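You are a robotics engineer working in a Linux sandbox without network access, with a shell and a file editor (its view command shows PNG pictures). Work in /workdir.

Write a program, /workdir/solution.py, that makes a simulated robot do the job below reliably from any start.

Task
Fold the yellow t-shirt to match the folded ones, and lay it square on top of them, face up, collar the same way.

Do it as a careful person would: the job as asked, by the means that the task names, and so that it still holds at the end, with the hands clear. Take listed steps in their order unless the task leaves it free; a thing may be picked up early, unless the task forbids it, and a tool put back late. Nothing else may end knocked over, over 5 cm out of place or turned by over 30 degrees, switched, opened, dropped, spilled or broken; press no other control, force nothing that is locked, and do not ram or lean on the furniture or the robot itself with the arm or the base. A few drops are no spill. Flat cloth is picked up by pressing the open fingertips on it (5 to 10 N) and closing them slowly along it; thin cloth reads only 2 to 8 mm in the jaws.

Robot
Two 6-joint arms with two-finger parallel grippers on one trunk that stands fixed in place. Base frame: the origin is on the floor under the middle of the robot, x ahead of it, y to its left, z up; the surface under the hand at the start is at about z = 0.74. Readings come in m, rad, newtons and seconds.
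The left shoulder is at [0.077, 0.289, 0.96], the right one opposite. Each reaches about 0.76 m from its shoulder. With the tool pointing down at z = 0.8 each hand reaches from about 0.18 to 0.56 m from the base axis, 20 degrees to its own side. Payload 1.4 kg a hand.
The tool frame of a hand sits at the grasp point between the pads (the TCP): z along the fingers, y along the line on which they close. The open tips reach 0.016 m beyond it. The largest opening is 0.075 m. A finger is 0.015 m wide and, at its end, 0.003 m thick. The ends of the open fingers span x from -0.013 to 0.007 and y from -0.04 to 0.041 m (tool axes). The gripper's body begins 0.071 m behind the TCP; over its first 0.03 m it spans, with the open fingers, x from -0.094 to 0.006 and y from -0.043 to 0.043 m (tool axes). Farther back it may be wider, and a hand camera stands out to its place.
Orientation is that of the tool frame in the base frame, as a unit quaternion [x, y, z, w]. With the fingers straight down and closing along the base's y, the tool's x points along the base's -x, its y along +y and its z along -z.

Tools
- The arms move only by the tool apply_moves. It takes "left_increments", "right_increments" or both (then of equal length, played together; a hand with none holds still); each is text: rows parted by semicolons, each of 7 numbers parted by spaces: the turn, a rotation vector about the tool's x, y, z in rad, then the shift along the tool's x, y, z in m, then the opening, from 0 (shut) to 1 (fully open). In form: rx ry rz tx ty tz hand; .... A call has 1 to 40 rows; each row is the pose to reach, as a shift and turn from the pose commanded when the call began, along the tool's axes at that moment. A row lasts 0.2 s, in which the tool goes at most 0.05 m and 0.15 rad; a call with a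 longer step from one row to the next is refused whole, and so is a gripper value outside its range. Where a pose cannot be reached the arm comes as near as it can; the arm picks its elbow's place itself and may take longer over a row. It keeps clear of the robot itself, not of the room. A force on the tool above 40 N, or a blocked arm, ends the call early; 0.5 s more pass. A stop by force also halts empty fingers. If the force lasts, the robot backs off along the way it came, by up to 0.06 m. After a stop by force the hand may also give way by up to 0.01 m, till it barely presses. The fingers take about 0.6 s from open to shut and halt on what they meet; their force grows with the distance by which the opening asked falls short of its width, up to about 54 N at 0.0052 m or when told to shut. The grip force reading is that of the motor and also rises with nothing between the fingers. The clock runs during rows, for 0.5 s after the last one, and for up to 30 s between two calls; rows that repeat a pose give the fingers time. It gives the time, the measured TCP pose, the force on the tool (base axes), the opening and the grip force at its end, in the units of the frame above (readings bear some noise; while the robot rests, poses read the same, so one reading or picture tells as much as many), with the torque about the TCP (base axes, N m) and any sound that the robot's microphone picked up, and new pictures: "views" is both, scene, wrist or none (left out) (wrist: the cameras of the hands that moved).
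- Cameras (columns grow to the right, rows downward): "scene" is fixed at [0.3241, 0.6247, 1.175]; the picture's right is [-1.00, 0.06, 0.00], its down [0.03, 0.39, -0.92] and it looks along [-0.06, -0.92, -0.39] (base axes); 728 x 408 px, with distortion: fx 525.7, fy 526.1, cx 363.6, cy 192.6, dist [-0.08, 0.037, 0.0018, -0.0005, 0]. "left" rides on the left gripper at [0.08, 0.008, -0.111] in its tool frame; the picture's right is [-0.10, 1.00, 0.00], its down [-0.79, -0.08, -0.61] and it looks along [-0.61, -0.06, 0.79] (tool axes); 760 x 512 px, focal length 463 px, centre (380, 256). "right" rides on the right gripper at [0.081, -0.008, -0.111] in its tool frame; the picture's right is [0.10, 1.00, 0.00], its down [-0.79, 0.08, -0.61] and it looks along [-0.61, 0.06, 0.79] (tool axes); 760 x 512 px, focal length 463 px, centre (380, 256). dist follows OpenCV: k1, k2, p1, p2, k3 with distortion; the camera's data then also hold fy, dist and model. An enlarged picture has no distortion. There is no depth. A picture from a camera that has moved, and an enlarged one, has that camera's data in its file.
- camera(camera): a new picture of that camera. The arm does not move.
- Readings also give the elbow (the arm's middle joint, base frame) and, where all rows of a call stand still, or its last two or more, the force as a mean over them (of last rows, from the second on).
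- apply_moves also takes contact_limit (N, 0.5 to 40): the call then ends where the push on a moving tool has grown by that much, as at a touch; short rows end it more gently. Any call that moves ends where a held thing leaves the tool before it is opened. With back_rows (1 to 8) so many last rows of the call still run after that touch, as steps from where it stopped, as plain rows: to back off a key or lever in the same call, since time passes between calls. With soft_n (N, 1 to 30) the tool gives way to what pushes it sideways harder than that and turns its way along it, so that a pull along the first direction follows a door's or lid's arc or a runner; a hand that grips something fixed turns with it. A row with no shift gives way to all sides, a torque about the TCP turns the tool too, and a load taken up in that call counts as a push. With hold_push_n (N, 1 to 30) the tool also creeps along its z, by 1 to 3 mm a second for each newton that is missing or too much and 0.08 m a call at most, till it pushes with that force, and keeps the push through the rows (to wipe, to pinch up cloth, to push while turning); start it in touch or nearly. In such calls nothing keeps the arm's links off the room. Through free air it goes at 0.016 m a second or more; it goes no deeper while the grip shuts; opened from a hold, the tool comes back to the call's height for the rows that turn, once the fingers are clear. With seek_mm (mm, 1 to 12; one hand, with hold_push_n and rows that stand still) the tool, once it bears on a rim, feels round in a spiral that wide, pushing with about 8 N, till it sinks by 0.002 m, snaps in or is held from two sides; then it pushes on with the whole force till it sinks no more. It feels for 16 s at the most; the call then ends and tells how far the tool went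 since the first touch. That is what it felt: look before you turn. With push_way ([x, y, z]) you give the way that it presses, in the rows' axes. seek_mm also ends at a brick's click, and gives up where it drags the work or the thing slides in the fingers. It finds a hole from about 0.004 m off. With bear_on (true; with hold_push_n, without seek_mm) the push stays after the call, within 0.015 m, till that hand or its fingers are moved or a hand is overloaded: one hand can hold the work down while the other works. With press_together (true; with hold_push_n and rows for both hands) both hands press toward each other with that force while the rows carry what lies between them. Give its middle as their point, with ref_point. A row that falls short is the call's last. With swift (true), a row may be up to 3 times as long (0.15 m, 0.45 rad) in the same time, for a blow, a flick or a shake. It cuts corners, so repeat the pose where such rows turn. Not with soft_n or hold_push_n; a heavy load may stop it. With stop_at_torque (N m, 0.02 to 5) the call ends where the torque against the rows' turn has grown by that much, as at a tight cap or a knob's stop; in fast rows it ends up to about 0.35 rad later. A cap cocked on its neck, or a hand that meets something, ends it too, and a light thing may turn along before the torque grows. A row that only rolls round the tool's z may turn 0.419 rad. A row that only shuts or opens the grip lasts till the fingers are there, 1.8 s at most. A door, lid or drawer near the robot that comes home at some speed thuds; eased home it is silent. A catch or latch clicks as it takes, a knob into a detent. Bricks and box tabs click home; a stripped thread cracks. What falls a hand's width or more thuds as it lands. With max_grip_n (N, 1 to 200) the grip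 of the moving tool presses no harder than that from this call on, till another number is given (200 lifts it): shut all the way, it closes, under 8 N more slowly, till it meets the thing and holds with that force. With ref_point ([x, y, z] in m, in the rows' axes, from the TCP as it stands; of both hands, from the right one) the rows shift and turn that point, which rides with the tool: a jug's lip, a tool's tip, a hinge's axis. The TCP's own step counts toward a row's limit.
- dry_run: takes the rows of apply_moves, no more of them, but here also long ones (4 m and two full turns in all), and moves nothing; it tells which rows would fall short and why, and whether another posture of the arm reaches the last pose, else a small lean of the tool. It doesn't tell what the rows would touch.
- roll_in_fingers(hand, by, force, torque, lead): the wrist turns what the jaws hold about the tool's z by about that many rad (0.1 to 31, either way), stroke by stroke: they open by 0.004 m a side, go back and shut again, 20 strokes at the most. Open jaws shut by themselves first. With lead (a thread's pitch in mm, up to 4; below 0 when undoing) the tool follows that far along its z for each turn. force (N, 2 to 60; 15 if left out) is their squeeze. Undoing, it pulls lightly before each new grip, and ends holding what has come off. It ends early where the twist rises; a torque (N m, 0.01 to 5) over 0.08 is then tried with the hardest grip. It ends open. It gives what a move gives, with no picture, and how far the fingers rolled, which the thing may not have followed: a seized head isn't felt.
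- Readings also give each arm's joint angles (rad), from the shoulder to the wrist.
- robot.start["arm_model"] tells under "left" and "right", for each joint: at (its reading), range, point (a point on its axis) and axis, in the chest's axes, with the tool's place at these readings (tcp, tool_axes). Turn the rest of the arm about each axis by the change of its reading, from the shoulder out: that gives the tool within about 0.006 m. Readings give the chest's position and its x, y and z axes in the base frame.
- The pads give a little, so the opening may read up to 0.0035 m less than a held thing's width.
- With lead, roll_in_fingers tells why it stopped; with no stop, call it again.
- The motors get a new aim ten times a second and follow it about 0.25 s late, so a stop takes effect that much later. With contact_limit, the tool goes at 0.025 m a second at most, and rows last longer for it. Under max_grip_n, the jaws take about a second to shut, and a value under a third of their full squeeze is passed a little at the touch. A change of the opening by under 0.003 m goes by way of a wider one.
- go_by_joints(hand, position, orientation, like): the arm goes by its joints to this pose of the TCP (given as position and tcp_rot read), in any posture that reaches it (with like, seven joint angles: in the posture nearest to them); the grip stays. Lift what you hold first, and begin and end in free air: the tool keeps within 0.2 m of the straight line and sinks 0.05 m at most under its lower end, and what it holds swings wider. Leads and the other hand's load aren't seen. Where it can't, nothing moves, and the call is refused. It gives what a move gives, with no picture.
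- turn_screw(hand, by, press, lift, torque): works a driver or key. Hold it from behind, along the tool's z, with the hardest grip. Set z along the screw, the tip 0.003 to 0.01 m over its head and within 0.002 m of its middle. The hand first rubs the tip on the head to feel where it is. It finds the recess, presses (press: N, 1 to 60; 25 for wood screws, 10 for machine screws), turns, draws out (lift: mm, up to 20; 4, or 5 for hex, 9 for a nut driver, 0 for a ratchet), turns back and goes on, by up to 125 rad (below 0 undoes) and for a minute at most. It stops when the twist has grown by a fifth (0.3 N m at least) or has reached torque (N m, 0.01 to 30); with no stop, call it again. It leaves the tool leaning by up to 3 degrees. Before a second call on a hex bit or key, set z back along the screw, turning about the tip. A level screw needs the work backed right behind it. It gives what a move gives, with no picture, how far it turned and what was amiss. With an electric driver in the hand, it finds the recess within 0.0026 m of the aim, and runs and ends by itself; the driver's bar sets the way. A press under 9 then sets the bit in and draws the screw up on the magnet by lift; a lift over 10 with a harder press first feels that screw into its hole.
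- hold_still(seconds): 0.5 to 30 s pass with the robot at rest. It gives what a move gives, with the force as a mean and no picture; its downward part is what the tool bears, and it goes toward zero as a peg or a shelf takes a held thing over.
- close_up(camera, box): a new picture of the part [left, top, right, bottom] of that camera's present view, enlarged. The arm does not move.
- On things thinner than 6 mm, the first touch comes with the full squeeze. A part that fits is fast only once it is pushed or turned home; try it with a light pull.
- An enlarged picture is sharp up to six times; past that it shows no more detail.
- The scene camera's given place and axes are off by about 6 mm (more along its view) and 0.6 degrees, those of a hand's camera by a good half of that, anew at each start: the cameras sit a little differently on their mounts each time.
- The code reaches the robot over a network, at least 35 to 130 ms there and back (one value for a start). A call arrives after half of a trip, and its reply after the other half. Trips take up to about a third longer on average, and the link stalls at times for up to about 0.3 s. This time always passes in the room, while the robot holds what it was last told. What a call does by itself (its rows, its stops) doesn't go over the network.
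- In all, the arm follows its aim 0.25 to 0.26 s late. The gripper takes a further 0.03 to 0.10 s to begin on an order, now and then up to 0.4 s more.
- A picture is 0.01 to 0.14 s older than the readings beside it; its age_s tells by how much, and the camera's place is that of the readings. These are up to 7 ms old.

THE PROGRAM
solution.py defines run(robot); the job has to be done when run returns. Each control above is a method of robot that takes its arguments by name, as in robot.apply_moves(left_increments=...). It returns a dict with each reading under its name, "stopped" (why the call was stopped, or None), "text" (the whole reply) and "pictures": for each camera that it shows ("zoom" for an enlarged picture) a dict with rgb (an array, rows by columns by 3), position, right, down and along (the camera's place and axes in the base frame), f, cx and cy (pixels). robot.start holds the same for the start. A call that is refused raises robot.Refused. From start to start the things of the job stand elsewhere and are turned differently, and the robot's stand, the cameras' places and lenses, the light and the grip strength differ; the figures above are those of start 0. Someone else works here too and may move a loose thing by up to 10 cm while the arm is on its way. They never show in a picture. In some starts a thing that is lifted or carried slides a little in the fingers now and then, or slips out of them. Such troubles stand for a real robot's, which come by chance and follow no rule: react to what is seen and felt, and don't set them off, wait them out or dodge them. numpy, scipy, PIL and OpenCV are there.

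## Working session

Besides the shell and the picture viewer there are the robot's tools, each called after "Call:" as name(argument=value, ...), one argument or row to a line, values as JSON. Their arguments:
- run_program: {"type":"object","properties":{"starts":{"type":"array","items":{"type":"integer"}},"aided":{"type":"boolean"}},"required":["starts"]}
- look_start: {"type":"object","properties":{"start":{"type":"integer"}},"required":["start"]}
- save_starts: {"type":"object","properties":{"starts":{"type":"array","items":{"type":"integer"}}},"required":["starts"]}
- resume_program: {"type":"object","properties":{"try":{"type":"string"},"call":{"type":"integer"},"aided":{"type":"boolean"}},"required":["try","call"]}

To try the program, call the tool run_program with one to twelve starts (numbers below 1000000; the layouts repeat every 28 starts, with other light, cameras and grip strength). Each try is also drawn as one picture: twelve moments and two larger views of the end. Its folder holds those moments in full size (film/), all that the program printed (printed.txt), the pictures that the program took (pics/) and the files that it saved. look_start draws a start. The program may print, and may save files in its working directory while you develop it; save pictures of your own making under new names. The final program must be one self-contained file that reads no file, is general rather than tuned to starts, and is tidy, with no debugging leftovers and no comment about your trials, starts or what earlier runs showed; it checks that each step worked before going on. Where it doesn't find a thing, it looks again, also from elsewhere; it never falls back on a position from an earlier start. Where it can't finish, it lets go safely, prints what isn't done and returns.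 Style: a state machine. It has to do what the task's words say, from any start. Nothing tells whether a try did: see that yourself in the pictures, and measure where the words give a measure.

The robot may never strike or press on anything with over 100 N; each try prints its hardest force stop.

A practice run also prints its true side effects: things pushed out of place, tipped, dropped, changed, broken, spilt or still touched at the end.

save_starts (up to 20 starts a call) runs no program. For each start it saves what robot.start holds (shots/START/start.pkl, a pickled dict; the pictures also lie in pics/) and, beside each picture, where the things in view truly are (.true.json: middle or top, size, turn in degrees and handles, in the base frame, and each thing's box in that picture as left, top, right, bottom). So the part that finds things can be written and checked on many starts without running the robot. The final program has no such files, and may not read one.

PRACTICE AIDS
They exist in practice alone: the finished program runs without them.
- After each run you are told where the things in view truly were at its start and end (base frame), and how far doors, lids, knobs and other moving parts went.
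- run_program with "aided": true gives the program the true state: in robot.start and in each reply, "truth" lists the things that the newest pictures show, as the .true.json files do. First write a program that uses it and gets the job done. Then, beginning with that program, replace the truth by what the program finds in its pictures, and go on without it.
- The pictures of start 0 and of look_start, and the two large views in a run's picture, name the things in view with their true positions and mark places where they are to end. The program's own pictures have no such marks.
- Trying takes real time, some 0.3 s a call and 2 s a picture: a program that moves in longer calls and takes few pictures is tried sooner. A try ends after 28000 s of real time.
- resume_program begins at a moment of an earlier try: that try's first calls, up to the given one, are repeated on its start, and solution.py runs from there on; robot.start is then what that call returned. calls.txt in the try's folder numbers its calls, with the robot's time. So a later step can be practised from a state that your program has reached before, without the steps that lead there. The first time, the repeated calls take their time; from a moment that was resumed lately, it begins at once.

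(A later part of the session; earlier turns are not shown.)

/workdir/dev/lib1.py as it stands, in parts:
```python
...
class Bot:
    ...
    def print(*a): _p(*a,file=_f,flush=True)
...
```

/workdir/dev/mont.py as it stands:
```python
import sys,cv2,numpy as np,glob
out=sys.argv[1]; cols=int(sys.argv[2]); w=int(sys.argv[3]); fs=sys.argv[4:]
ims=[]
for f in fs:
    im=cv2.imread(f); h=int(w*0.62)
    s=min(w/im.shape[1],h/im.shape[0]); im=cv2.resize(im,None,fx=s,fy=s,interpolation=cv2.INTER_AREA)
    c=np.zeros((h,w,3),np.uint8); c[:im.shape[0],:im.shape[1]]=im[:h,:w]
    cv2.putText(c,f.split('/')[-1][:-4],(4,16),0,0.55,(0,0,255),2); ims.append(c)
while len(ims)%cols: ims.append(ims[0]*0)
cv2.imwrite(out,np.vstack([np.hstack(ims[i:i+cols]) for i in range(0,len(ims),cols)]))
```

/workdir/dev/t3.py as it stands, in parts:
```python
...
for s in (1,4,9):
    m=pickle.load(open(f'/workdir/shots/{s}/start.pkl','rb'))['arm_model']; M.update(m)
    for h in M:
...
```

```bash
cd /workdir; ls runs/007_start140 runs/007_start140/pics runs/007_start140/film; cat runs/007_start140/out.txt | cut -c1-260; python3 dev/mont.py dev/m.png 3 640 runs/007_start140/pics/*.png
```

```text
runs/007_start140:
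calls.txt
film
film.png
log.pkl
out.txt
p01_scene_.pkl
p02_scene_.pkl
p03_left_.pkl
p04_scene_.pkl
p05_right_.pkl
p06_scene_.pkl
p07_left_.pkl
p08_right_.pkl
pics
printed.txt
solution.py

runs/007_start140/film:
00_0s.png
01_7s.png
02_20s.png
03_25s.png
04_33s.png
05_42s.png
06_45s.png
07_57s.png
08_57s.png
09_63s.png
10_68s.png
11_69s.png

runs/007_start140/pics:
000_left.json
000_left.png
000_right.json
000_right.png
000_scene.json
000_scene.png
011_right.json
011_right.png
018_scene.json
018_scene.png
024_right.json
024_right.png
025_scene.json
025_scene.png
031_left.json
031_left.png
034_scene.json
034_scene.png
035_right.json
035_right.png
042_scene.json
042_scene.png
043_left.json
043_left.png
044_right.json
044_right.png
045_right.json
045_right.png
[up] t=1.5 real=1.4 stop=None
    l p=[0.3957 0.2011 0.9147] err=[-4.3  1.1 -5.3] rerr=[-0.4  2.7  1.1] F=[6.4, -1.7, 1.6] w=0.0750 gf=0.1
    r p=[ 0.2752 -0.0074  0.9238] err=[-4.8 -7.4  3.8] rerr=[-0.2  0.3  1.1] F=[-5.6, -7.9, -2.0] w=0.0751 gf=0.0
[over] t=4.1 real=2.2 stop=None
    l p=[0.5904 0.0846 0.7866] err=[ 4.7236 -0.2376 14.8152] rerr=[-0.6 -0.6 -0.6] F=[1.8, -0.8, 3.1] w=0.0350 gf=0.1
    r p=[0.2421 0.0653 0.7847] err=[ 4.0162 -2.998   8.4495] rerr=[ 0.1 -0.8  0.4] F=[-1.2, -3.3, 1.7] w=0.0349 gf=0.0
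[pinch] t=7.3 real=45.8 stop=None
    l p=[0.585  0.0856 0.7549] err=[ 37.1952 -14.0747  47.7404] rerr=[-3.2 -7.9 -0.2] F=[1.1, -0.3, 9.7] w=0.0033 gf=48.4
    r p=[0.2442 0.0692 0.7622] err=[ 1.269   8.3332 30.361 ] rerr=[ 2.5  1.  -0. ] F=[1.9, 1.5, 9.6] w=0.0031 gf=53.9
[lift] t=15.0 real=144.5 stop=None
    l p=[0.5786 0.1645 0.769 ] err=[-3.1463 -0.2701  9.7873] rerr=[0.5 1.2 0.9] F=[-0.2, -0.4, 3.5] w=0.0030 gf=48.4
    r p=[0.2361 0.14   0.772 ] err=[ 1.7961 -4.8232  8.0815] rerr=[0.8 0.2 0.4] F=[-3.9, -7.5, 2.0] w=0.0029 gf=53.8
[open] t=16.8 real=28.3 stop=None
    l p=[0.5861 0.162  0.7724] err=[ 4.3537 -2.7701 13.1873] rerr=[-0.3 -0.8  0.2] F=[0.6, -1.2, 3.8] w=0.0351 gf=0.2
    r p=[0.2378 0.1415 0.7737] err=[ 3.4961 -3.3232  9.7815] rerr=[1.  0.1 0.3] F=[0.6, -0.2, 0.3] w=0.0349 gf=0.0
[away] t=17.7 real=13.0 stop=None
    l p=[0.5759 0.1644 0.7885] err=[ -5.8463  -0.3701 -22.7127] rerr=[0.4 1.6 0.1] F=[-1.3, -0.4, -4.0] w=0.0351 gf=0.0
    r p=[0.2346 0.1392 0.7967] err=[  0.2961  -5.6232 -19.2185] rerr=[-0.7  1.   0.1] F=[1.0, 0.2, -3.6] w=0.0349 gf=0.1
[look] t=20.0 real=4.6 stop=None
    l p=[0.3387 0.2193 0.9459] err=[ 8.7 -0.7 -4.1] rerr=[-0.7 -1.   1.4] F=[5.2, -0.6, 0.6] w=0.0749 gf=0.1
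    r p=[ 0.2812 -0.0395  0.9475] err=[ 1.2 10.5 -2.5] rerr=[ 1.1  0.2 -0.6] F=[4.2, 5.1, 1.4] w=0.0749 gf=0.0
{'name': 'yellow t-shirt', 'centre': [0.448, 0.082, 0.747], 'corners': [[0.215, 0.145, 0.754], [0.226, -0.02, 0.743], [0.648, 0.008, 0.749], [0.63, 0.178, 0.75]], 'top_z': 0.768}
[up2] t=23.5 real=3.1 stop=None
    l p=[0.4258 0.1557 0.891 ] err=[-8.5772  1.1804 -0.7848] rerr=[1.3 1.4 0.8] F=[-7.0, -0.1, -0.3] w=0.0371 gf=0.0
    r p=[0.4435 0.0017 0.8957] err=[-1.959  -0.7624  3.9152] rerr=[-0.6 -0.6 -1. ] F=[-8.9, -3.7, -2.3] w=0.0379 gf=0.1
[over] t=25.1 real=6.1 stop=None
    l p=[0.4368 0.1531 0.7798] err=[ 2.4228 -1.4196  8.0152] rerr=[ 0.5 -0.3  0.3] F=[0.9, -1.2, 4.2] w=0.0499 gf=0.0
    r p=[0.4476 0.0069 0.7828] err=[ 2.141   4.4376 11.0152] rerr=[-0.1 -0.6 -0.4] F=[-0.2, 1.3, 2.4] w=0.0501 gf=0.1
[pinch] t=33.2 real=159.7 stop=None
    l p=[0.4347 0.1525 0.7587] err=[ 23.5329 -15.4127  30.7772] rerr=[-3.9 -4.4 -0.1] F=[-2.9, -0.4, 12.6] w=0.0060 gf=29.4
    r p=[0.4487 0.0077 0.7605] err=[27.222  28.4989 43.5923] rerr=[ 6.5 -5.6  0.4] F=[0.4, 0.6, 11.8] w=0.0053 gf=54.0
[lift2] t=36.2 real=63.1 stop=None
    l p=[0.4935 0.1545 1.0014] err=[-0.7184 -4.3808  4.6152] rerr=[-0.1 -0.4  0.1] F=[-12.6, -0.6, -5.9] w=0.0060 gf=28.7
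    r p=[0.4971 0.0045 0.978 ] err=[ -6.4346  -1.107  -17.484 ] rerr=[-1.6  2.9 -0.2] F=[6.4, 4.1, 0.7] w=0.0050 gf=54.1
[lay2] t=39.3 real=69.6 stop=None
    l p=[0.2836 0.1405 0.7693] err=[ 3.8128 -2.7532  5.5152] rerr=[-1.2  0.  -1.1] F=[0.3, 2.4, 3.6] w=0.0060 gf=28.3
    r p=[ 0.2992 -0.0054  0.7684] err=[8.331  3.404  4.6152] rerr=[ 1.3 -0.1  0.7] F=[5.0, 0.9, 1.9] w=0.0050 gf=54.4
[open] t=40.7 real=34.8 stop=None
    l p=[0.2865 0.1394 0.7697] err=[ 6.7128 -3.8532  5.9152] rerr=[-1.4 -0.5 -0.6] F=[-0.4, 0.5, -1.0] w=0.0373 gf=0.1
    r p=[ 0.3    -0.0057  0.7684] err=[9.131  3.104  4.6152] rerr=[ 1.4 -0.3  0.3] F=[-0.3, -0.2, -0.4] w=0.0370 gf=0.0
[away] t=41.7 real=16.4 stop=None
    l p=[0.286  0.1403 0.8206] err=[ 6.2128 -2.9532 -1.1848] rerr=[-1.6 -2.  -0.6] F=[0.0, 1.9, -1.8] w=0.0373 gf=0.0
    r p=[ 0.2938 -0.0086  0.8171] err=[ 2.931   0.204  -4.6848] rerr=[ 1.1 -0.4  0.2] F=[0.1, -1.3, -2.7] w=0.0374 gf=0.1
[look] t=44.7 real=6.9 stop=None
    l p=[0.3031 0.2452 0.9487] err=[ 3.1 -4.8 -1.3] rerr=[-1.6 -1.1 -2. ] F=[-5.2, 0.8, -2.7] w=0.0750 gf=0.1
    r p=[ 0.2604 -0.0949  0.9442] err=[ 0.4  5.1 -5.8] rerr=[1.2 0.  2.4] F=[-3.2, -1.6, -3.0] w=0.0750 gf=0.1
{'name': 'yellow t-shirt', 'centre': [0.374, 0.077, 0.755], 'corners': [[0.282, 0.154, 0.746], [0.296, -0.021, 0.758], [0.479, -0.007, 0.761], [0.471, 0.168, 0.742]], 'top_z': 0.781}
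[park] t=46.2 real=1.4 stop=None
    r p=[ 0.2626 -0.2468  0.9484] err=[ 2.6  3.2 -1.6] rerr=[ 0.2  0.5 -2.2] F=[4.7, 1.9, 2.5] w=0.0750 gf=0.1
[up3] t=48.6 real=2.2 stop=None
    l p=[0.2943 0.0751 0.8973] err=[-6.441   4.7078  1.3   ] rerr=[0.2 1.1 1.9] F=[-4.9, 4.9, -1.8] w=0.0379 gf=0.0
[over] t=50.2 real=6.1 stop=None
    l p=[0.3016 0.0666 0.783 ] err=[ 0.859  -3.7922  7.    ] rerr=[-0.8  0.3  0.8] F=[0.6, -0.9, 2.4] w=0.0399 gf=0.1
[pinch] t=53.7 real=76.5 stop=None
    l p=[0.3023 0.0664 0.759 ] err=[10.0036 -6.7608 20.61  ] rerr=[-0.8 -2.1  0.6] F=[-0.6, 1.4, 12.9] w=0.0041 gf=54.1
[lift3] t=57.0 real=73.3 stop=None
    l p=[0.4095 0.0795 1.031 ] err=[ -6.978   -2.3012 -15.7881] rerr=[0.7 3.6 0. ] F=[-0.8, -0.9, -3.0] w=0.0040 gf=54.0
[carry3] t=62.5 real=76.6 stop=None
    l p=[0.2166 0.3848 0.814 ] err=[ 0.9714 -0.2551  1.    ] rerr=[0.3 1.  0.3] F=[3.6, -1.3, 0.2] w=0.0040 gf=54.1
[open] t=63.9 real=18.9 stop=None
    l p=[0.2183 0.3853 0.8139] err=[2.6714 0.2449 0.9   ] rerr=[0.5 0.7 0.2] F=[0.2, 0.2, -0.3] w=0.0372 gf=0.0
[away] t=65.1 real=11.1 stop=None
    l p=[0.22   0.3856 0.8735] err=[ 4.3714  0.5449 -4.5   ] rerr=[ 0.8 -0.9  0.3] F=[-1.2, -3.4, -2.8] w=0.0372 gf=0.0
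[look] t=68.4 real=2.8 stop=None
    l p=[0.2502 0.3702 0.9769] err=[ 0.2  0.2 -3.1] rerr=[ 0.5 -0.2 -2.2] F=[-2.7, -2.6, -3.2] w=0.0750 gf=0.0
    r p=[0.2798 0.0305 0.9331] err=[-0.2  0.5  3.1] rerr=[ 1.4 -0.3 -1. ] F=[-4.7, -8.3, -2.5] w=0.0750 gf=0.1
{'name': 'yellow t-shirt', 'centre': [0.288, 0.394, 0.798], 'corners': [[0.182, 0.456, 0.794], [0.198, 0.314, 0.792], [0.382, 0.298, 0.793], [0.359, 0.495, 0.785]], 'top_z': 0.828}
```

View /workdir/dev/m.png

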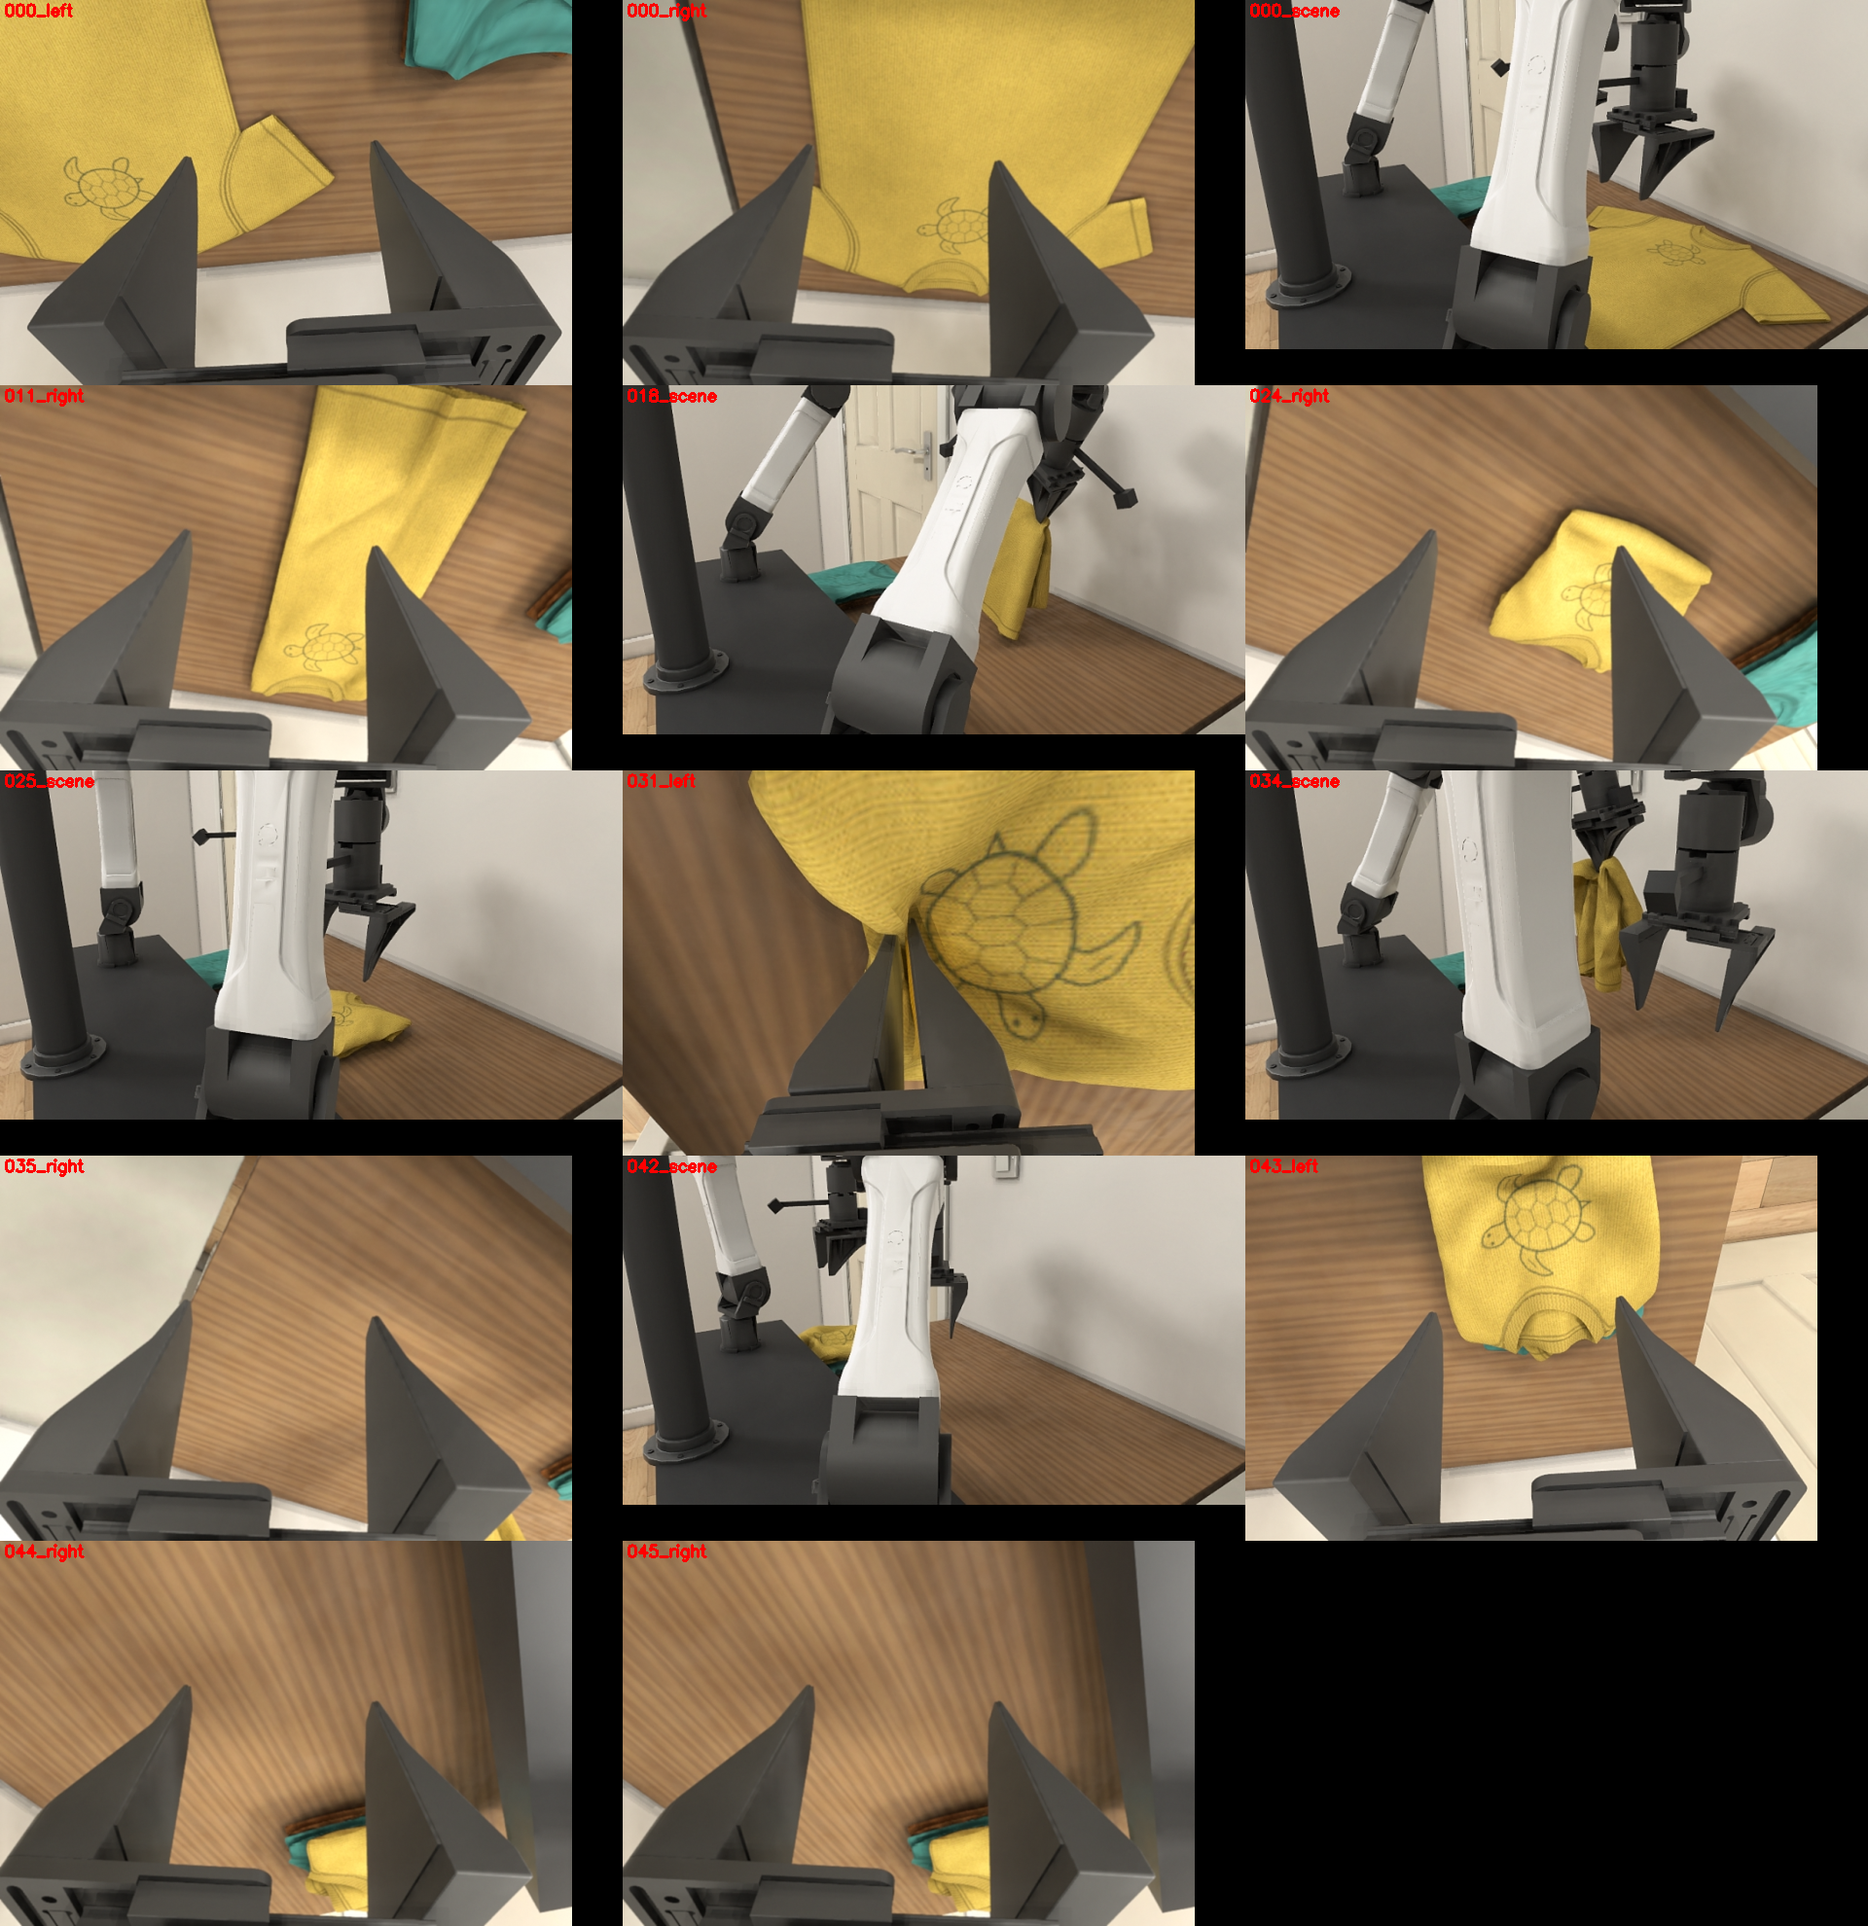

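View /workdir/runs/007_start140/film.png

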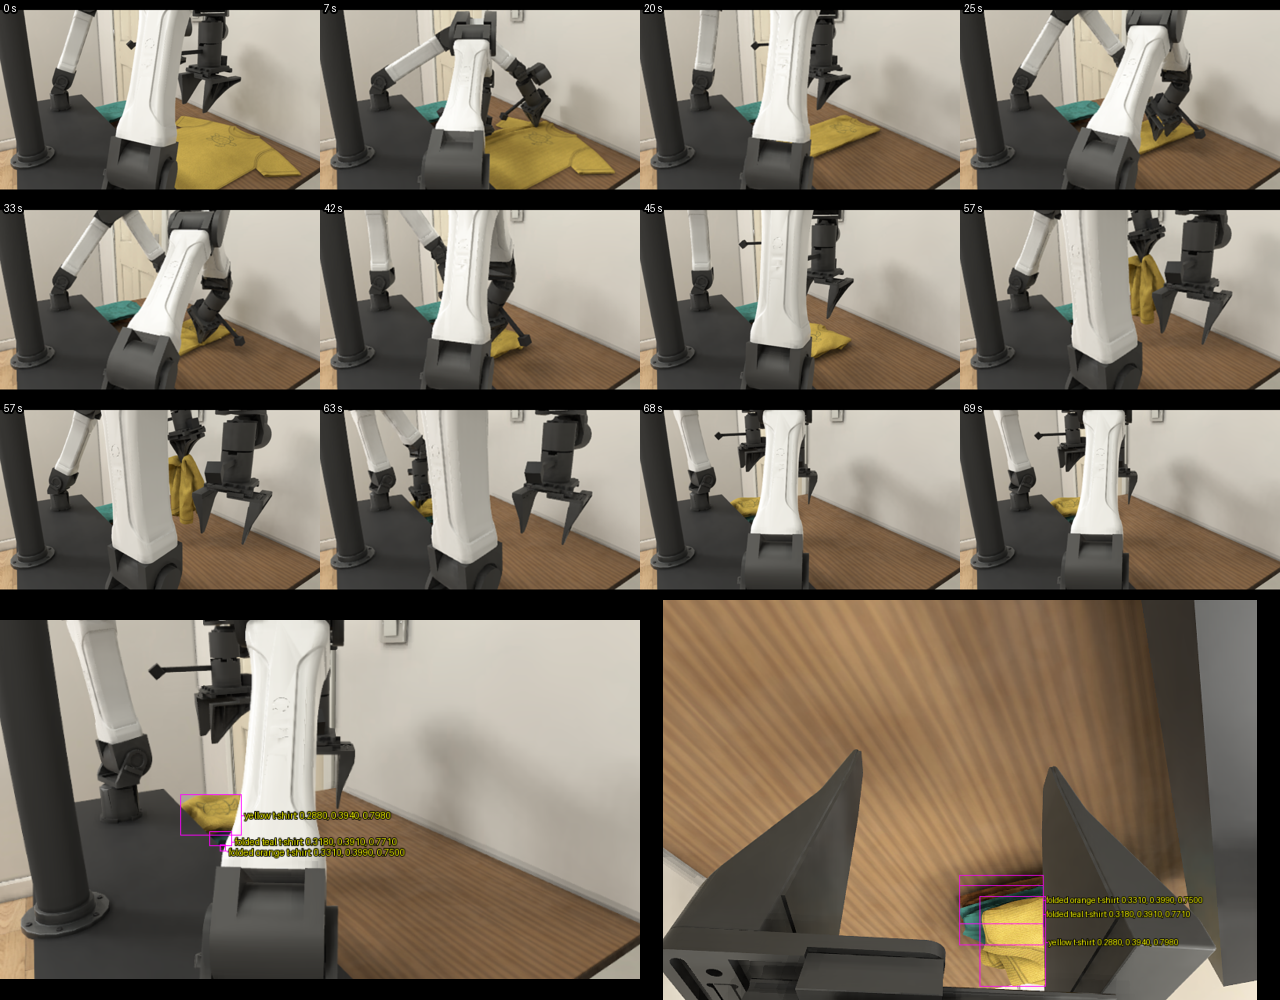

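```bash
cd /workdir; cat runs/007_start140/printed.txt | tail -30; cat shots/0/pics/000_scene.true.json; cat runs/007_start140/calls.txt | cut -c1-150 | head -60
```

```text
{"time_s": 0.0, "things": [{"name": "yellow t-shirt", "centre": [0.452, -0.015, 0.742], "corners": [[0.214, 0.142, 0.742], [0.228, -0.191, 0.742], [0.577, -0.262, 0.743], [0.556, 0.242, 0.743]], "top_z": 0.748, "box": [81, 216, 432, 414]}, {"name": "folded teal t-shirt", "centre": [0.319, 0.391, 0.771], "size": [0.189, 0.229, 0.021], "yaw": -85.0, "tilt": 0, "foot_top_z": [0.761, 0.782]}, {"name": "folded orange t-shirt", "centre": [0.331, 0.399, 0.75], "size": [0.189, 0.229, 0.021], "yaw": -88.0, "tilt": 0, "foot_top_z": [0.738, 0.762]}]}1 1.5 s apply_moves
2 4.1 s apply_moves
3 7.3 s apply_moves
4 15.0 s apply_moves
5 16.8 s apply_moves
6 17.7 s apply_moves
7 20.0 s apply_moves
8 20.1 s camera
9 23.5 s apply_moves
10 25.1 s apply_moves
11 33.2 s apply_moves
12 36.2 s apply_moves
13 36.3 s camera
14 39.3 s apply_moves
15 40.7 s apply_moves
16 41.7 s apply_moves
17 44.7 s apply_moves
18 44.8 s camera
19 44.9 s camera
20 46.2 s apply_moves
21 48.6 s apply_moves
22 50.2 s apply_moves
23 53.7 s apply_moves
24 53.8 s camera
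25 57.0 s apply_moves
26 57.0 s camera
27 57.1 s camera
28 62.5 s apply_moves
29 63.9 s apply_moves
30 65.1 s apply_moves
31 68.4 s apply_moves
32 68.5 s camera
33 68.6 s camera
34 68.7 s camera
35 68.8 s camera
```

```bash
cd /workdir; cat > /tmp/a.py <<'E'
import json,numpy as np
for s in range(28):
    T=json.load(open(f'/workdir/shots/{s}/pics/000_scene.true.json'))['things']
    for c in ('left','right'):
        for t in json.load(open(f'/workdir/shots/{s}/pics/000_{c}.true.json'))['things']:
            if t['name'] not in [x['name'] for x in T]: T.append(t)
    y=[t for t in T if 'yellow' in t['name']][0]; S=[t for t in T if 'teal' in t['name']][0]
    C=np.array(y['corners'])[:,:2]; O=C[:2].mean(0); u=C[2:].mean(0)-O; th=np.degrees(np.arctan2(u[1],u[0]))
    sa=np.radians(S['yaw']+90); su=np.array([np.cos(sa),np.sin(sa)]); sv=np.array([-su[1],su[0]]); sc=np.array(S['centre'][:2])
    B=np.array([0.06,-0.3])
    print(s,'hem',O.round(3),'th %.0f'%th,'stack',sc,'sa %.0f'%np.degrees(sa),S['size'],'far %.3f mid %.3f near %.3f'%tuple(np.linalg.norm(sc+k*su-0.07*sv-B) for k in (0.115,0,-0.11)),'L near %.3f far %.3f'%tuple(np.linalg.norm(sc+k*su-[0.06,0.3]) for k in (-0.11,0.115)))
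E
python3 /tmp/a.py
```

```text
0 hem [ 0.221 -0.025] th 2 stack [0.319 0.391] sa 5 [0.189, 0.229, 0.021] far 0.737 mid 0.675 near 0.631 L near 0.170 far 0.387
1 hem [0.19  0.014] th 3 stack [0.306 0.423] sa -2 [0.189, 0.229, 0.021] far 0.741 mid 0.697 near 0.670 L near 0.186 far 0.380
2 hem [ 0.191 -0.008] th 7 stack [0.369 0.408] sa 16 [0.189, 0.229, 0.021] far 0.803 mid 0.720 near 0.650 L near 0.218 far 0.442
3 hem [ 0.198 -0.018] th 5 stack [0.454 0.387] sa 11 [0.189, 0.229, 0.021] far 0.825 mid 0.740 near 0.668 L near 0.294 far 0.518
4 hem [ 0.229 -0.138] th 4 stack [0.454 0.327] sa 3 [0.189, 0.229, 0.021] far 0.761 mid 0.684 near 0.622 L near 0.285 far 0.510
5 hem [ 0.209 -0.058] th 7 stack [0.335 0.346] sa 4 [0.189, 0.229, 0.021] far 0.705 mid 0.641 near 0.593 L near 0.170 far 0.393
6 hem [ 0.202 -0.027] th 8 stack [0.404 0.421] sa -5 [0.189, 0.229, 0.021] far 0.785 mid 0.734 near 0.699 L near 0.268 far 0.472
7 hem [ 0.214 -0.012] th 6 stack [0.344 0.402] sa -17 [0.189, 0.229, 0.021] far 0.708 mid 0.688 near 0.686 L near 0.224 far 0.400
8 hem [0.198 0.016] th 1 stack [0.385 0.427] sa 7 [0.189, 0.229, 0.021] far 0.807 mid 0.737 near 0.682 L near 0.244 far 0.461
9 hem [0.202 0.011] th -1 stack [0.337 0.401] sa 19 [0.189, 0.229, 0.021] far 0.787 mid 0.702 near 0.630 L near 0.185 far 0.410
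10 hem [0.221 0.001] th 6 stack [0.291 0.37 ] sa 14 [0.189, 0.229, 0.021] far 0.725 mid 0.651 near 0.593 L near 0.132 far 0.356
11 hem [ 0.181 -0.083] th 3 stack [0.384 0.302] sa -10 [0.189, 0.229, 0.021] far 0.666 mid 0.618 near 0.588 L near 0.217 far 0.438
12 hem [ 0.187 -0.039] th 4 stack [0.397 0.341] sa 13 [0.189, 0.229, 0.021] far 0.758 mid 0.673 near 0.601 L near 0.230 far 0.454
13 hem [ 0.265 -0.048] th 6 stack [0.456 0.348] sa -3 [0.189, 0.229, 0.021] far 0.765 mid 0.699 near 0.649 L near 0.291 far 0.513
14 hem [ 0.246 -0.143] th 5 stack [0.349 0.253] sa 7 [0.189, 0.229, 0.021] far 0.646 mid 0.568 near 0.506 L near 0.190 far 0.404
15 hem [0.179 0.018] th 5 stack [0.33  0.395] sa 23 [0.189, 0.229, 0.021] far 0.787 mid 0.697 near 0.619 L near 0.177 far 0.401
16 hem [0.215 0.02 ] th 4 stack [0.284 0.432] sa 2 [0.189, 0.229, 0.021] far 0.748 mid 0.700 near 0.668 L near 0.172 far 0.365
17 hem [0.202 0.009] th 0 stack [0.457 0.415] sa -8 [0.189, 0.229, 0.021] far 0.805 mid 0.753 near 0.717 L near 0.316 far 0.520
18 hem [ 0.24  -0.028] th -1 stack [0.385 0.335] sa 16 [0.189, 0.229, 0.021] far 0.752 mid 0.664 near 0.588 L near 0.219 far 0.441
19 hem [ 0.252 -0.07 ] th 7 stack [0.419 0.356] sa 10 [0.189, 0.229, 0.021] far 0.777 mid 0.695 near 0.626 L near 0.253 far 0.478
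20 hem [ 0.21  -0.038] th 5 stack [0.425 0.396] sa 21 [0.189, 0.229, 0.021] far 0.836 mid 0.742 near 0.657 L near 0.268 far 0.492
21 hem [ 0.188 -0.005] th -1 stack [0.35  0.392] sa 13 [0.189, 0.229, 0.021] far 0.772 mid 0.695 near 0.631 L near 0.195 far 0.419
22 hem [ 0.188 -0.009] th 0 stack [0.34  0.403] sa 16 [0.189, 0.229, 0.021] far 0.783 mid 0.703 near 0.636 L near 0.189 far 0.413
23 hem [0.218 0.009] th 4 stack [0.298 0.372] sa 2 [0.189, 0.229, 0.021] far 0.703 mid 0.648 near 0.612 L near 0.145 far 0.361
24 hem [ 0.256 -0.081] th 0 stack [0.478 0.343] sa 1 [0.189, 0.229, 0.021] far 0.785 mid 0.710 near 0.649 L near 0.311 far 0.535
25 hem [ 0.258 -0.124] th 3 stack [0.387 0.331] sa -2 [0.189, 0.229, 0.021] far 0.710 mid 0.648 near 0.604 L near 0.220 far 0.443
26 hem [ 0.18  -0.017] th 2 stack [0.335 0.412] sa -7 [0.189, 0.229, 0.021] far 0.735 mid 0.696 near 0.675 L near 0.208 far 0.401
27 hem [ 0.293 -0.098] th 3 stack [0.465 0.321] sa 1 [0.189, 0.229, 0.021] far 0.760 mid 0.685 near 0.624 L near 0.296 far 0.520
```

```bash
cd /workdir; for s in $(seq 0 27); do cp shots/$s/pics/000_left.png /tmp/L$s.png; done; python3 dev/mont.py dev/m.png 6 320 $(for s in $(seq 0 27); do echo /tmp/L$s.png; done)
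```

```text
(no output)
```

View /workdir/dev/m.png

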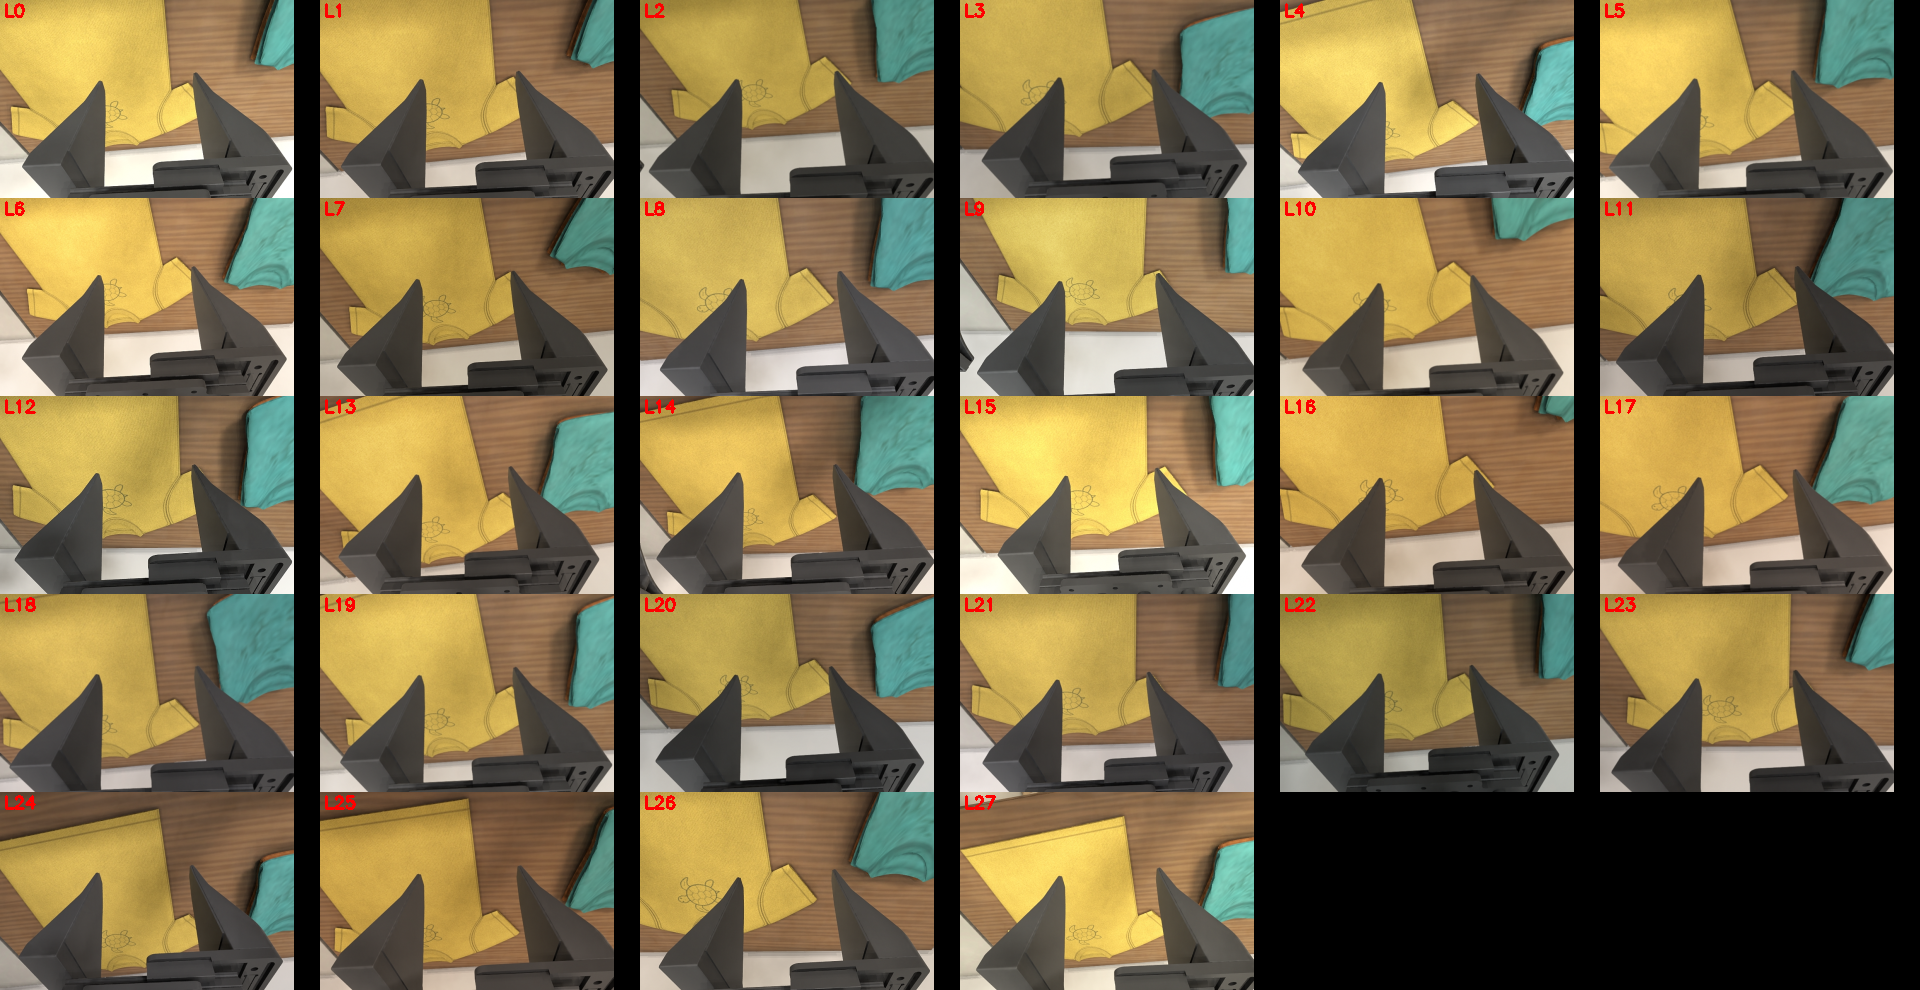

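```bash
cd /workdir; cat > /tmp/a.py <<'E'
import pickle,numpy as np,cv2,json
H=np.zeros((400,400))
for s in range(28):
    st=pickle.load(open(f'/workdir/shots/{s}/start.pkl','rb'))
    for c in ('left','right'):
        p=st['pictures'][c]; im=cv2.GaussianBlur(p['rgb'].astype(np.float32),(5,5),0)+2
        a=np.log(im[...,0]/im[...,1]); b=np.log(im[...,1]/im[...,2])
        g=(np.abs(a)<0.15)&(np.abs(b)<0.15)&(im.max(-1)<130)&(im.max(-1)>25); g[:256]=0
        a0,b0=np.median(a[g]),np.median(b[g]); a-=a0;b-=b0
        y=(b>0.6)&(a<0.35); w=(b>0.2)&(b<0.55)&(a>0.22); t=a<-0.3
        if c=='left': print(s,'wb %.2f %.2f'%(a0,b0),'yel',np.percentile(a[y],[1,50,99]).round(2),np.percentile(b[y],[1,50,99]).round(2),'wood',np.percentile(a[w],[1,50,99]).round(2),np.percentile(b[w],[1,50,99]).round(2),'teal',np.median(a[t]).round(2),np.median(b[t]).round(2),p['f'],p['cx'],p['cy'],p.get('dist'),p['rgb'].shape)
        H+=np.histogram2d(b.ravel(),a.ravel(),400,[[-0.5,1.5],[-1,1]])[0]
im=(np.log1p(H)/np.log1p(H.max())*255).astype(np.uint8)[::-1]
im=cv2.applyColorMap(cv2.resize(im,(800,800),interpolation=0),cv2.COLORMAP_JET)
for k in range(0,800,80): cv2.line(im,(k,0),(k,800),(255,255,255),1); cv2.line(im,(0,k),(800,k),(255,255,255),1); cv2.putText(im,'%.1f'%(k/400-1),(k,795),0,0.5,(255,255,255),1); cv2.putText(im,'%.1f'%(1.5-k/400),(0,k),0,0.5,(255,255,255),1)
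cv2.imwrite('/workdir/dev/m.png',im)
E
python3 /tmp/a.py
```

```text
0 wb 0.02 0.05 yel [0.09 0.14 0.15] [0.63 0.69 0.73] wood [0.22 0.23 0.27] [0.25 0.29 0.44] teal -0.58 0.02 462.9 380.0 256.0 None (512, 760, 3)
1 wb 0.04 0.05 yel [0.11 0.14 0.15] [0.64 0.7  0.74] wood [0.22 0.24 0.28] [0.25 0.29 0.43] teal -0.59 0.03 462.9 380.0 256.0 None (512, 760, 3)
2 wb 0.03 0.07 yel [0.12 0.13 0.15] [0.63 0.69 0.73] wood [0.22 0.23 0.26] [0.24 0.29 0.39] teal -0.59 0.02 462.9 380.0 256.0 None (512, 760, 3)
3 wb 0.02 0.03 yel [0.12 0.14 0.15] [0.64 0.7  0.73] wood [0.22 0.24 0.31] [0.24 0.29 0.43] teal -0.58 0.03 462.9 380.0 256.0 None (512, 760, 3)
4 wb 0.01 0.01 yel [0.1  0.14 0.16] [0.63 0.69 0.74] wood [0.22 0.24 0.31] [0.24 0.29 0.47] teal -0.56 0.03 462.9 380.0 256.0 None (512, 760, 3)
5 wb 0.04 0.06 yel [0.11 0.13 0.14] [0.64 0.69 0.73] wood [0.22 0.24 0.27] [0.24 0.28 0.43] teal -0.59 0.02 462.9 380.0 256.0 None (512, 760, 3)
6 wb 0.07 0.07 yel [0.04 0.11 0.13] [0.62 0.68 0.72] wood [0.22 0.23 0.35] [0.23 0.29 0.48] teal -0.57 0.02 462.9 380.0 256.0 None (512, 760, 3)
7 wb 0.06 0.09 yel [0.11 0.13 0.14] [0.64 0.71 0.75] wood [0.22 0.24 0.28] [0.25 0.3  0.44] teal -0.6 0.02 462.9 380.0 256.0 None (512, 760, 3)
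8 wb 0.02 -0.00 yel [0.11 0.13 0.15] [0.63 0.68 0.72] wood [0.22 0.23 0.27] [0.25 0.29 0.44] teal -0.58 0.03 462.9 380.0 256.0 None (512, 760, 3)
9 wb -0.00 0.03 yel [0.1  0.13 0.15] [0.61 0.67 0.71] wood [0.22 0.23 0.26] [0.25 0.29 0.42] teal -0.56 0.02 462.9 380.0 256.0 None (512, 760, 3)
10 wb 0.07 0.10 yel [0.09 0.11 0.13] [0.63 0.68 0.72] wood [0.22 0.23 0.26] [0.25 0.29 0.39] teal -0.59 0.02 462.9 380.0 256.0 None (512, 760, 3)
11 wb 0.05 0.05 yel [0.12 0.13 0.15] [0.64 0.7  0.75] wood [0.22 0.24 0.28] [0.23 0.28 0.44] teal -0.59 0.02 462.9 380.0 256.0 None (512, 760, 3)
12 wb 0.01 0.03 yel [0.13 0.14 0.15] [0.63 0.7  0.75] wood [0.22 0.24 0.34] [0.24 0.28 0.46] teal -0.58 0.02 462.9 380.0 256.0 None (512, 760, 3)
13 wb 0.07 0.07 yel [0.08 0.12 0.14] [0.63 0.69 0.73] wood [0.22 0.23 0.34] [0.24 0.29 0.47] teal -0.57 0.02 462.9 380.0 256.0 None (512, 760, 3)
14 wb 0.05 0.04 yel [0.12 0.14 0.16] [0.64 0.7  0.75] wood [0.22 0.24 0.26] [0.25 0.3  0.44] teal -0.58 0.04 462.9 380.0 256.0 None (512, 760, 3)
15 wb 0.02 0.06 yel [0.03 0.13 0.15] [0.63 0.69 0.74] wood [0.22 0.24 0.27] [0.25 0.29 0.43] teal -0.56 0.03 462.9 380.0 256.0 None (512, 760, 3)
16 wb 0.09 0.10 yel [0.09 0.12 0.14] [0.62 0.68 0.72] wood [0.22 0.23 0.26] [0.26 0.3  0.41] teal -0.59 0.02 462.9 380.0 256.0 None (512, 760, 3)
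17 wb 0.10 0.08 yel [0.09 0.12 0.13] [0.63 0.69 0.72] wood [0.22 0.23 0.29] [0.25 0.29 0.47] teal -0.58 0.02 462.9 380.0 256.0 None (512, 760, 3)
18 wb 0.04 0.00 yel [0.12 0.13 0.15] [0.64 0.7  0.74] wood [0.22 0.24 0.26] [0.25 0.29 0.42] teal -0.59 0.03 462.9 380.0 256.0 None (512, 760, 3)
19 wb 0.04 0.04 yel [0.11 0.13 0.14] [0.63 0.69 0.72] wood [0.22 0.23 0.38] [0.24 0.29 0.48] teal -0.57 0.02 462.9 380.0 256.0 None (512, 760, 3)
20 wb 0.01 0.02 yel [0.12 0.14 0.15] [0.63 0.7  0.74] wood [0.22 0.24 0.4 ] [0.24 0.28 0.49] teal -0.59 0.02 462.9 380.0 256.0 None (512, 760, 3)
21 wb 0.03 0.01 yel [0.12 0.13 0.15] [0.64 0.7  0.73] wood [0.22 0.24 0.27] [0.25 0.29 0.41] teal -0.59 0.03 462.9 380.0 256.0 None (512, 760, 3)
22 wb -0.02 0.03 yel [0.13 0.15 0.16] [0.64 0.71 0.75] wood [0.22 0.25 0.27] [0.24 0.29 0.42] teal -0.58 0.02 462.9 380.0 256.0 None (512, 760, 3)
23 wb 0.04 0.03 yel [0.12 0.14 0.15] [0.64 0.7  0.74] wood [0.22 0.24 0.27] [0.25 0.29 0.4 ] teal -0.6 0.03 462.9 380.0 256.0 None (512, 760, 3)
24 wb 0.04 0.01 yel [0.13 0.14 0.17] [0.64 0.71 0.77] wood [0.22 0.24 0.27] [0.24 0.3  0.43] teal -0.57 0.04 462.9 380.0 256.0 None (512, 760, 3)
25 wb 0.09 0.08 yel [0.11 0.12 0.16] [0.63 0.71 0.77] wood [0.22 0.23 0.26] [0.24 0.29 0.46] teal -0.59 0.02 462.9 380.0 256.0 None (512, 760, 3)
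26 wb 0.05 0.06 yel [0.11 0.13 0.14] [0.62 0.7  0.73] wood [0.22 0.23 0.29] [0.23 0.28 0.41] teal -0.6 0.03 462.9 380.0 256.0 None (512, 760, 3)
27 wb 0.04 0.08 yel [0.07 0.12 0.15] [0.62 0.67 0.73] wood [0.22 0.23 0.33] [0.24 0.28 0.46] teal -0.56 0.02 462.9 380.0 256.0 None (512, 760, 3)
```

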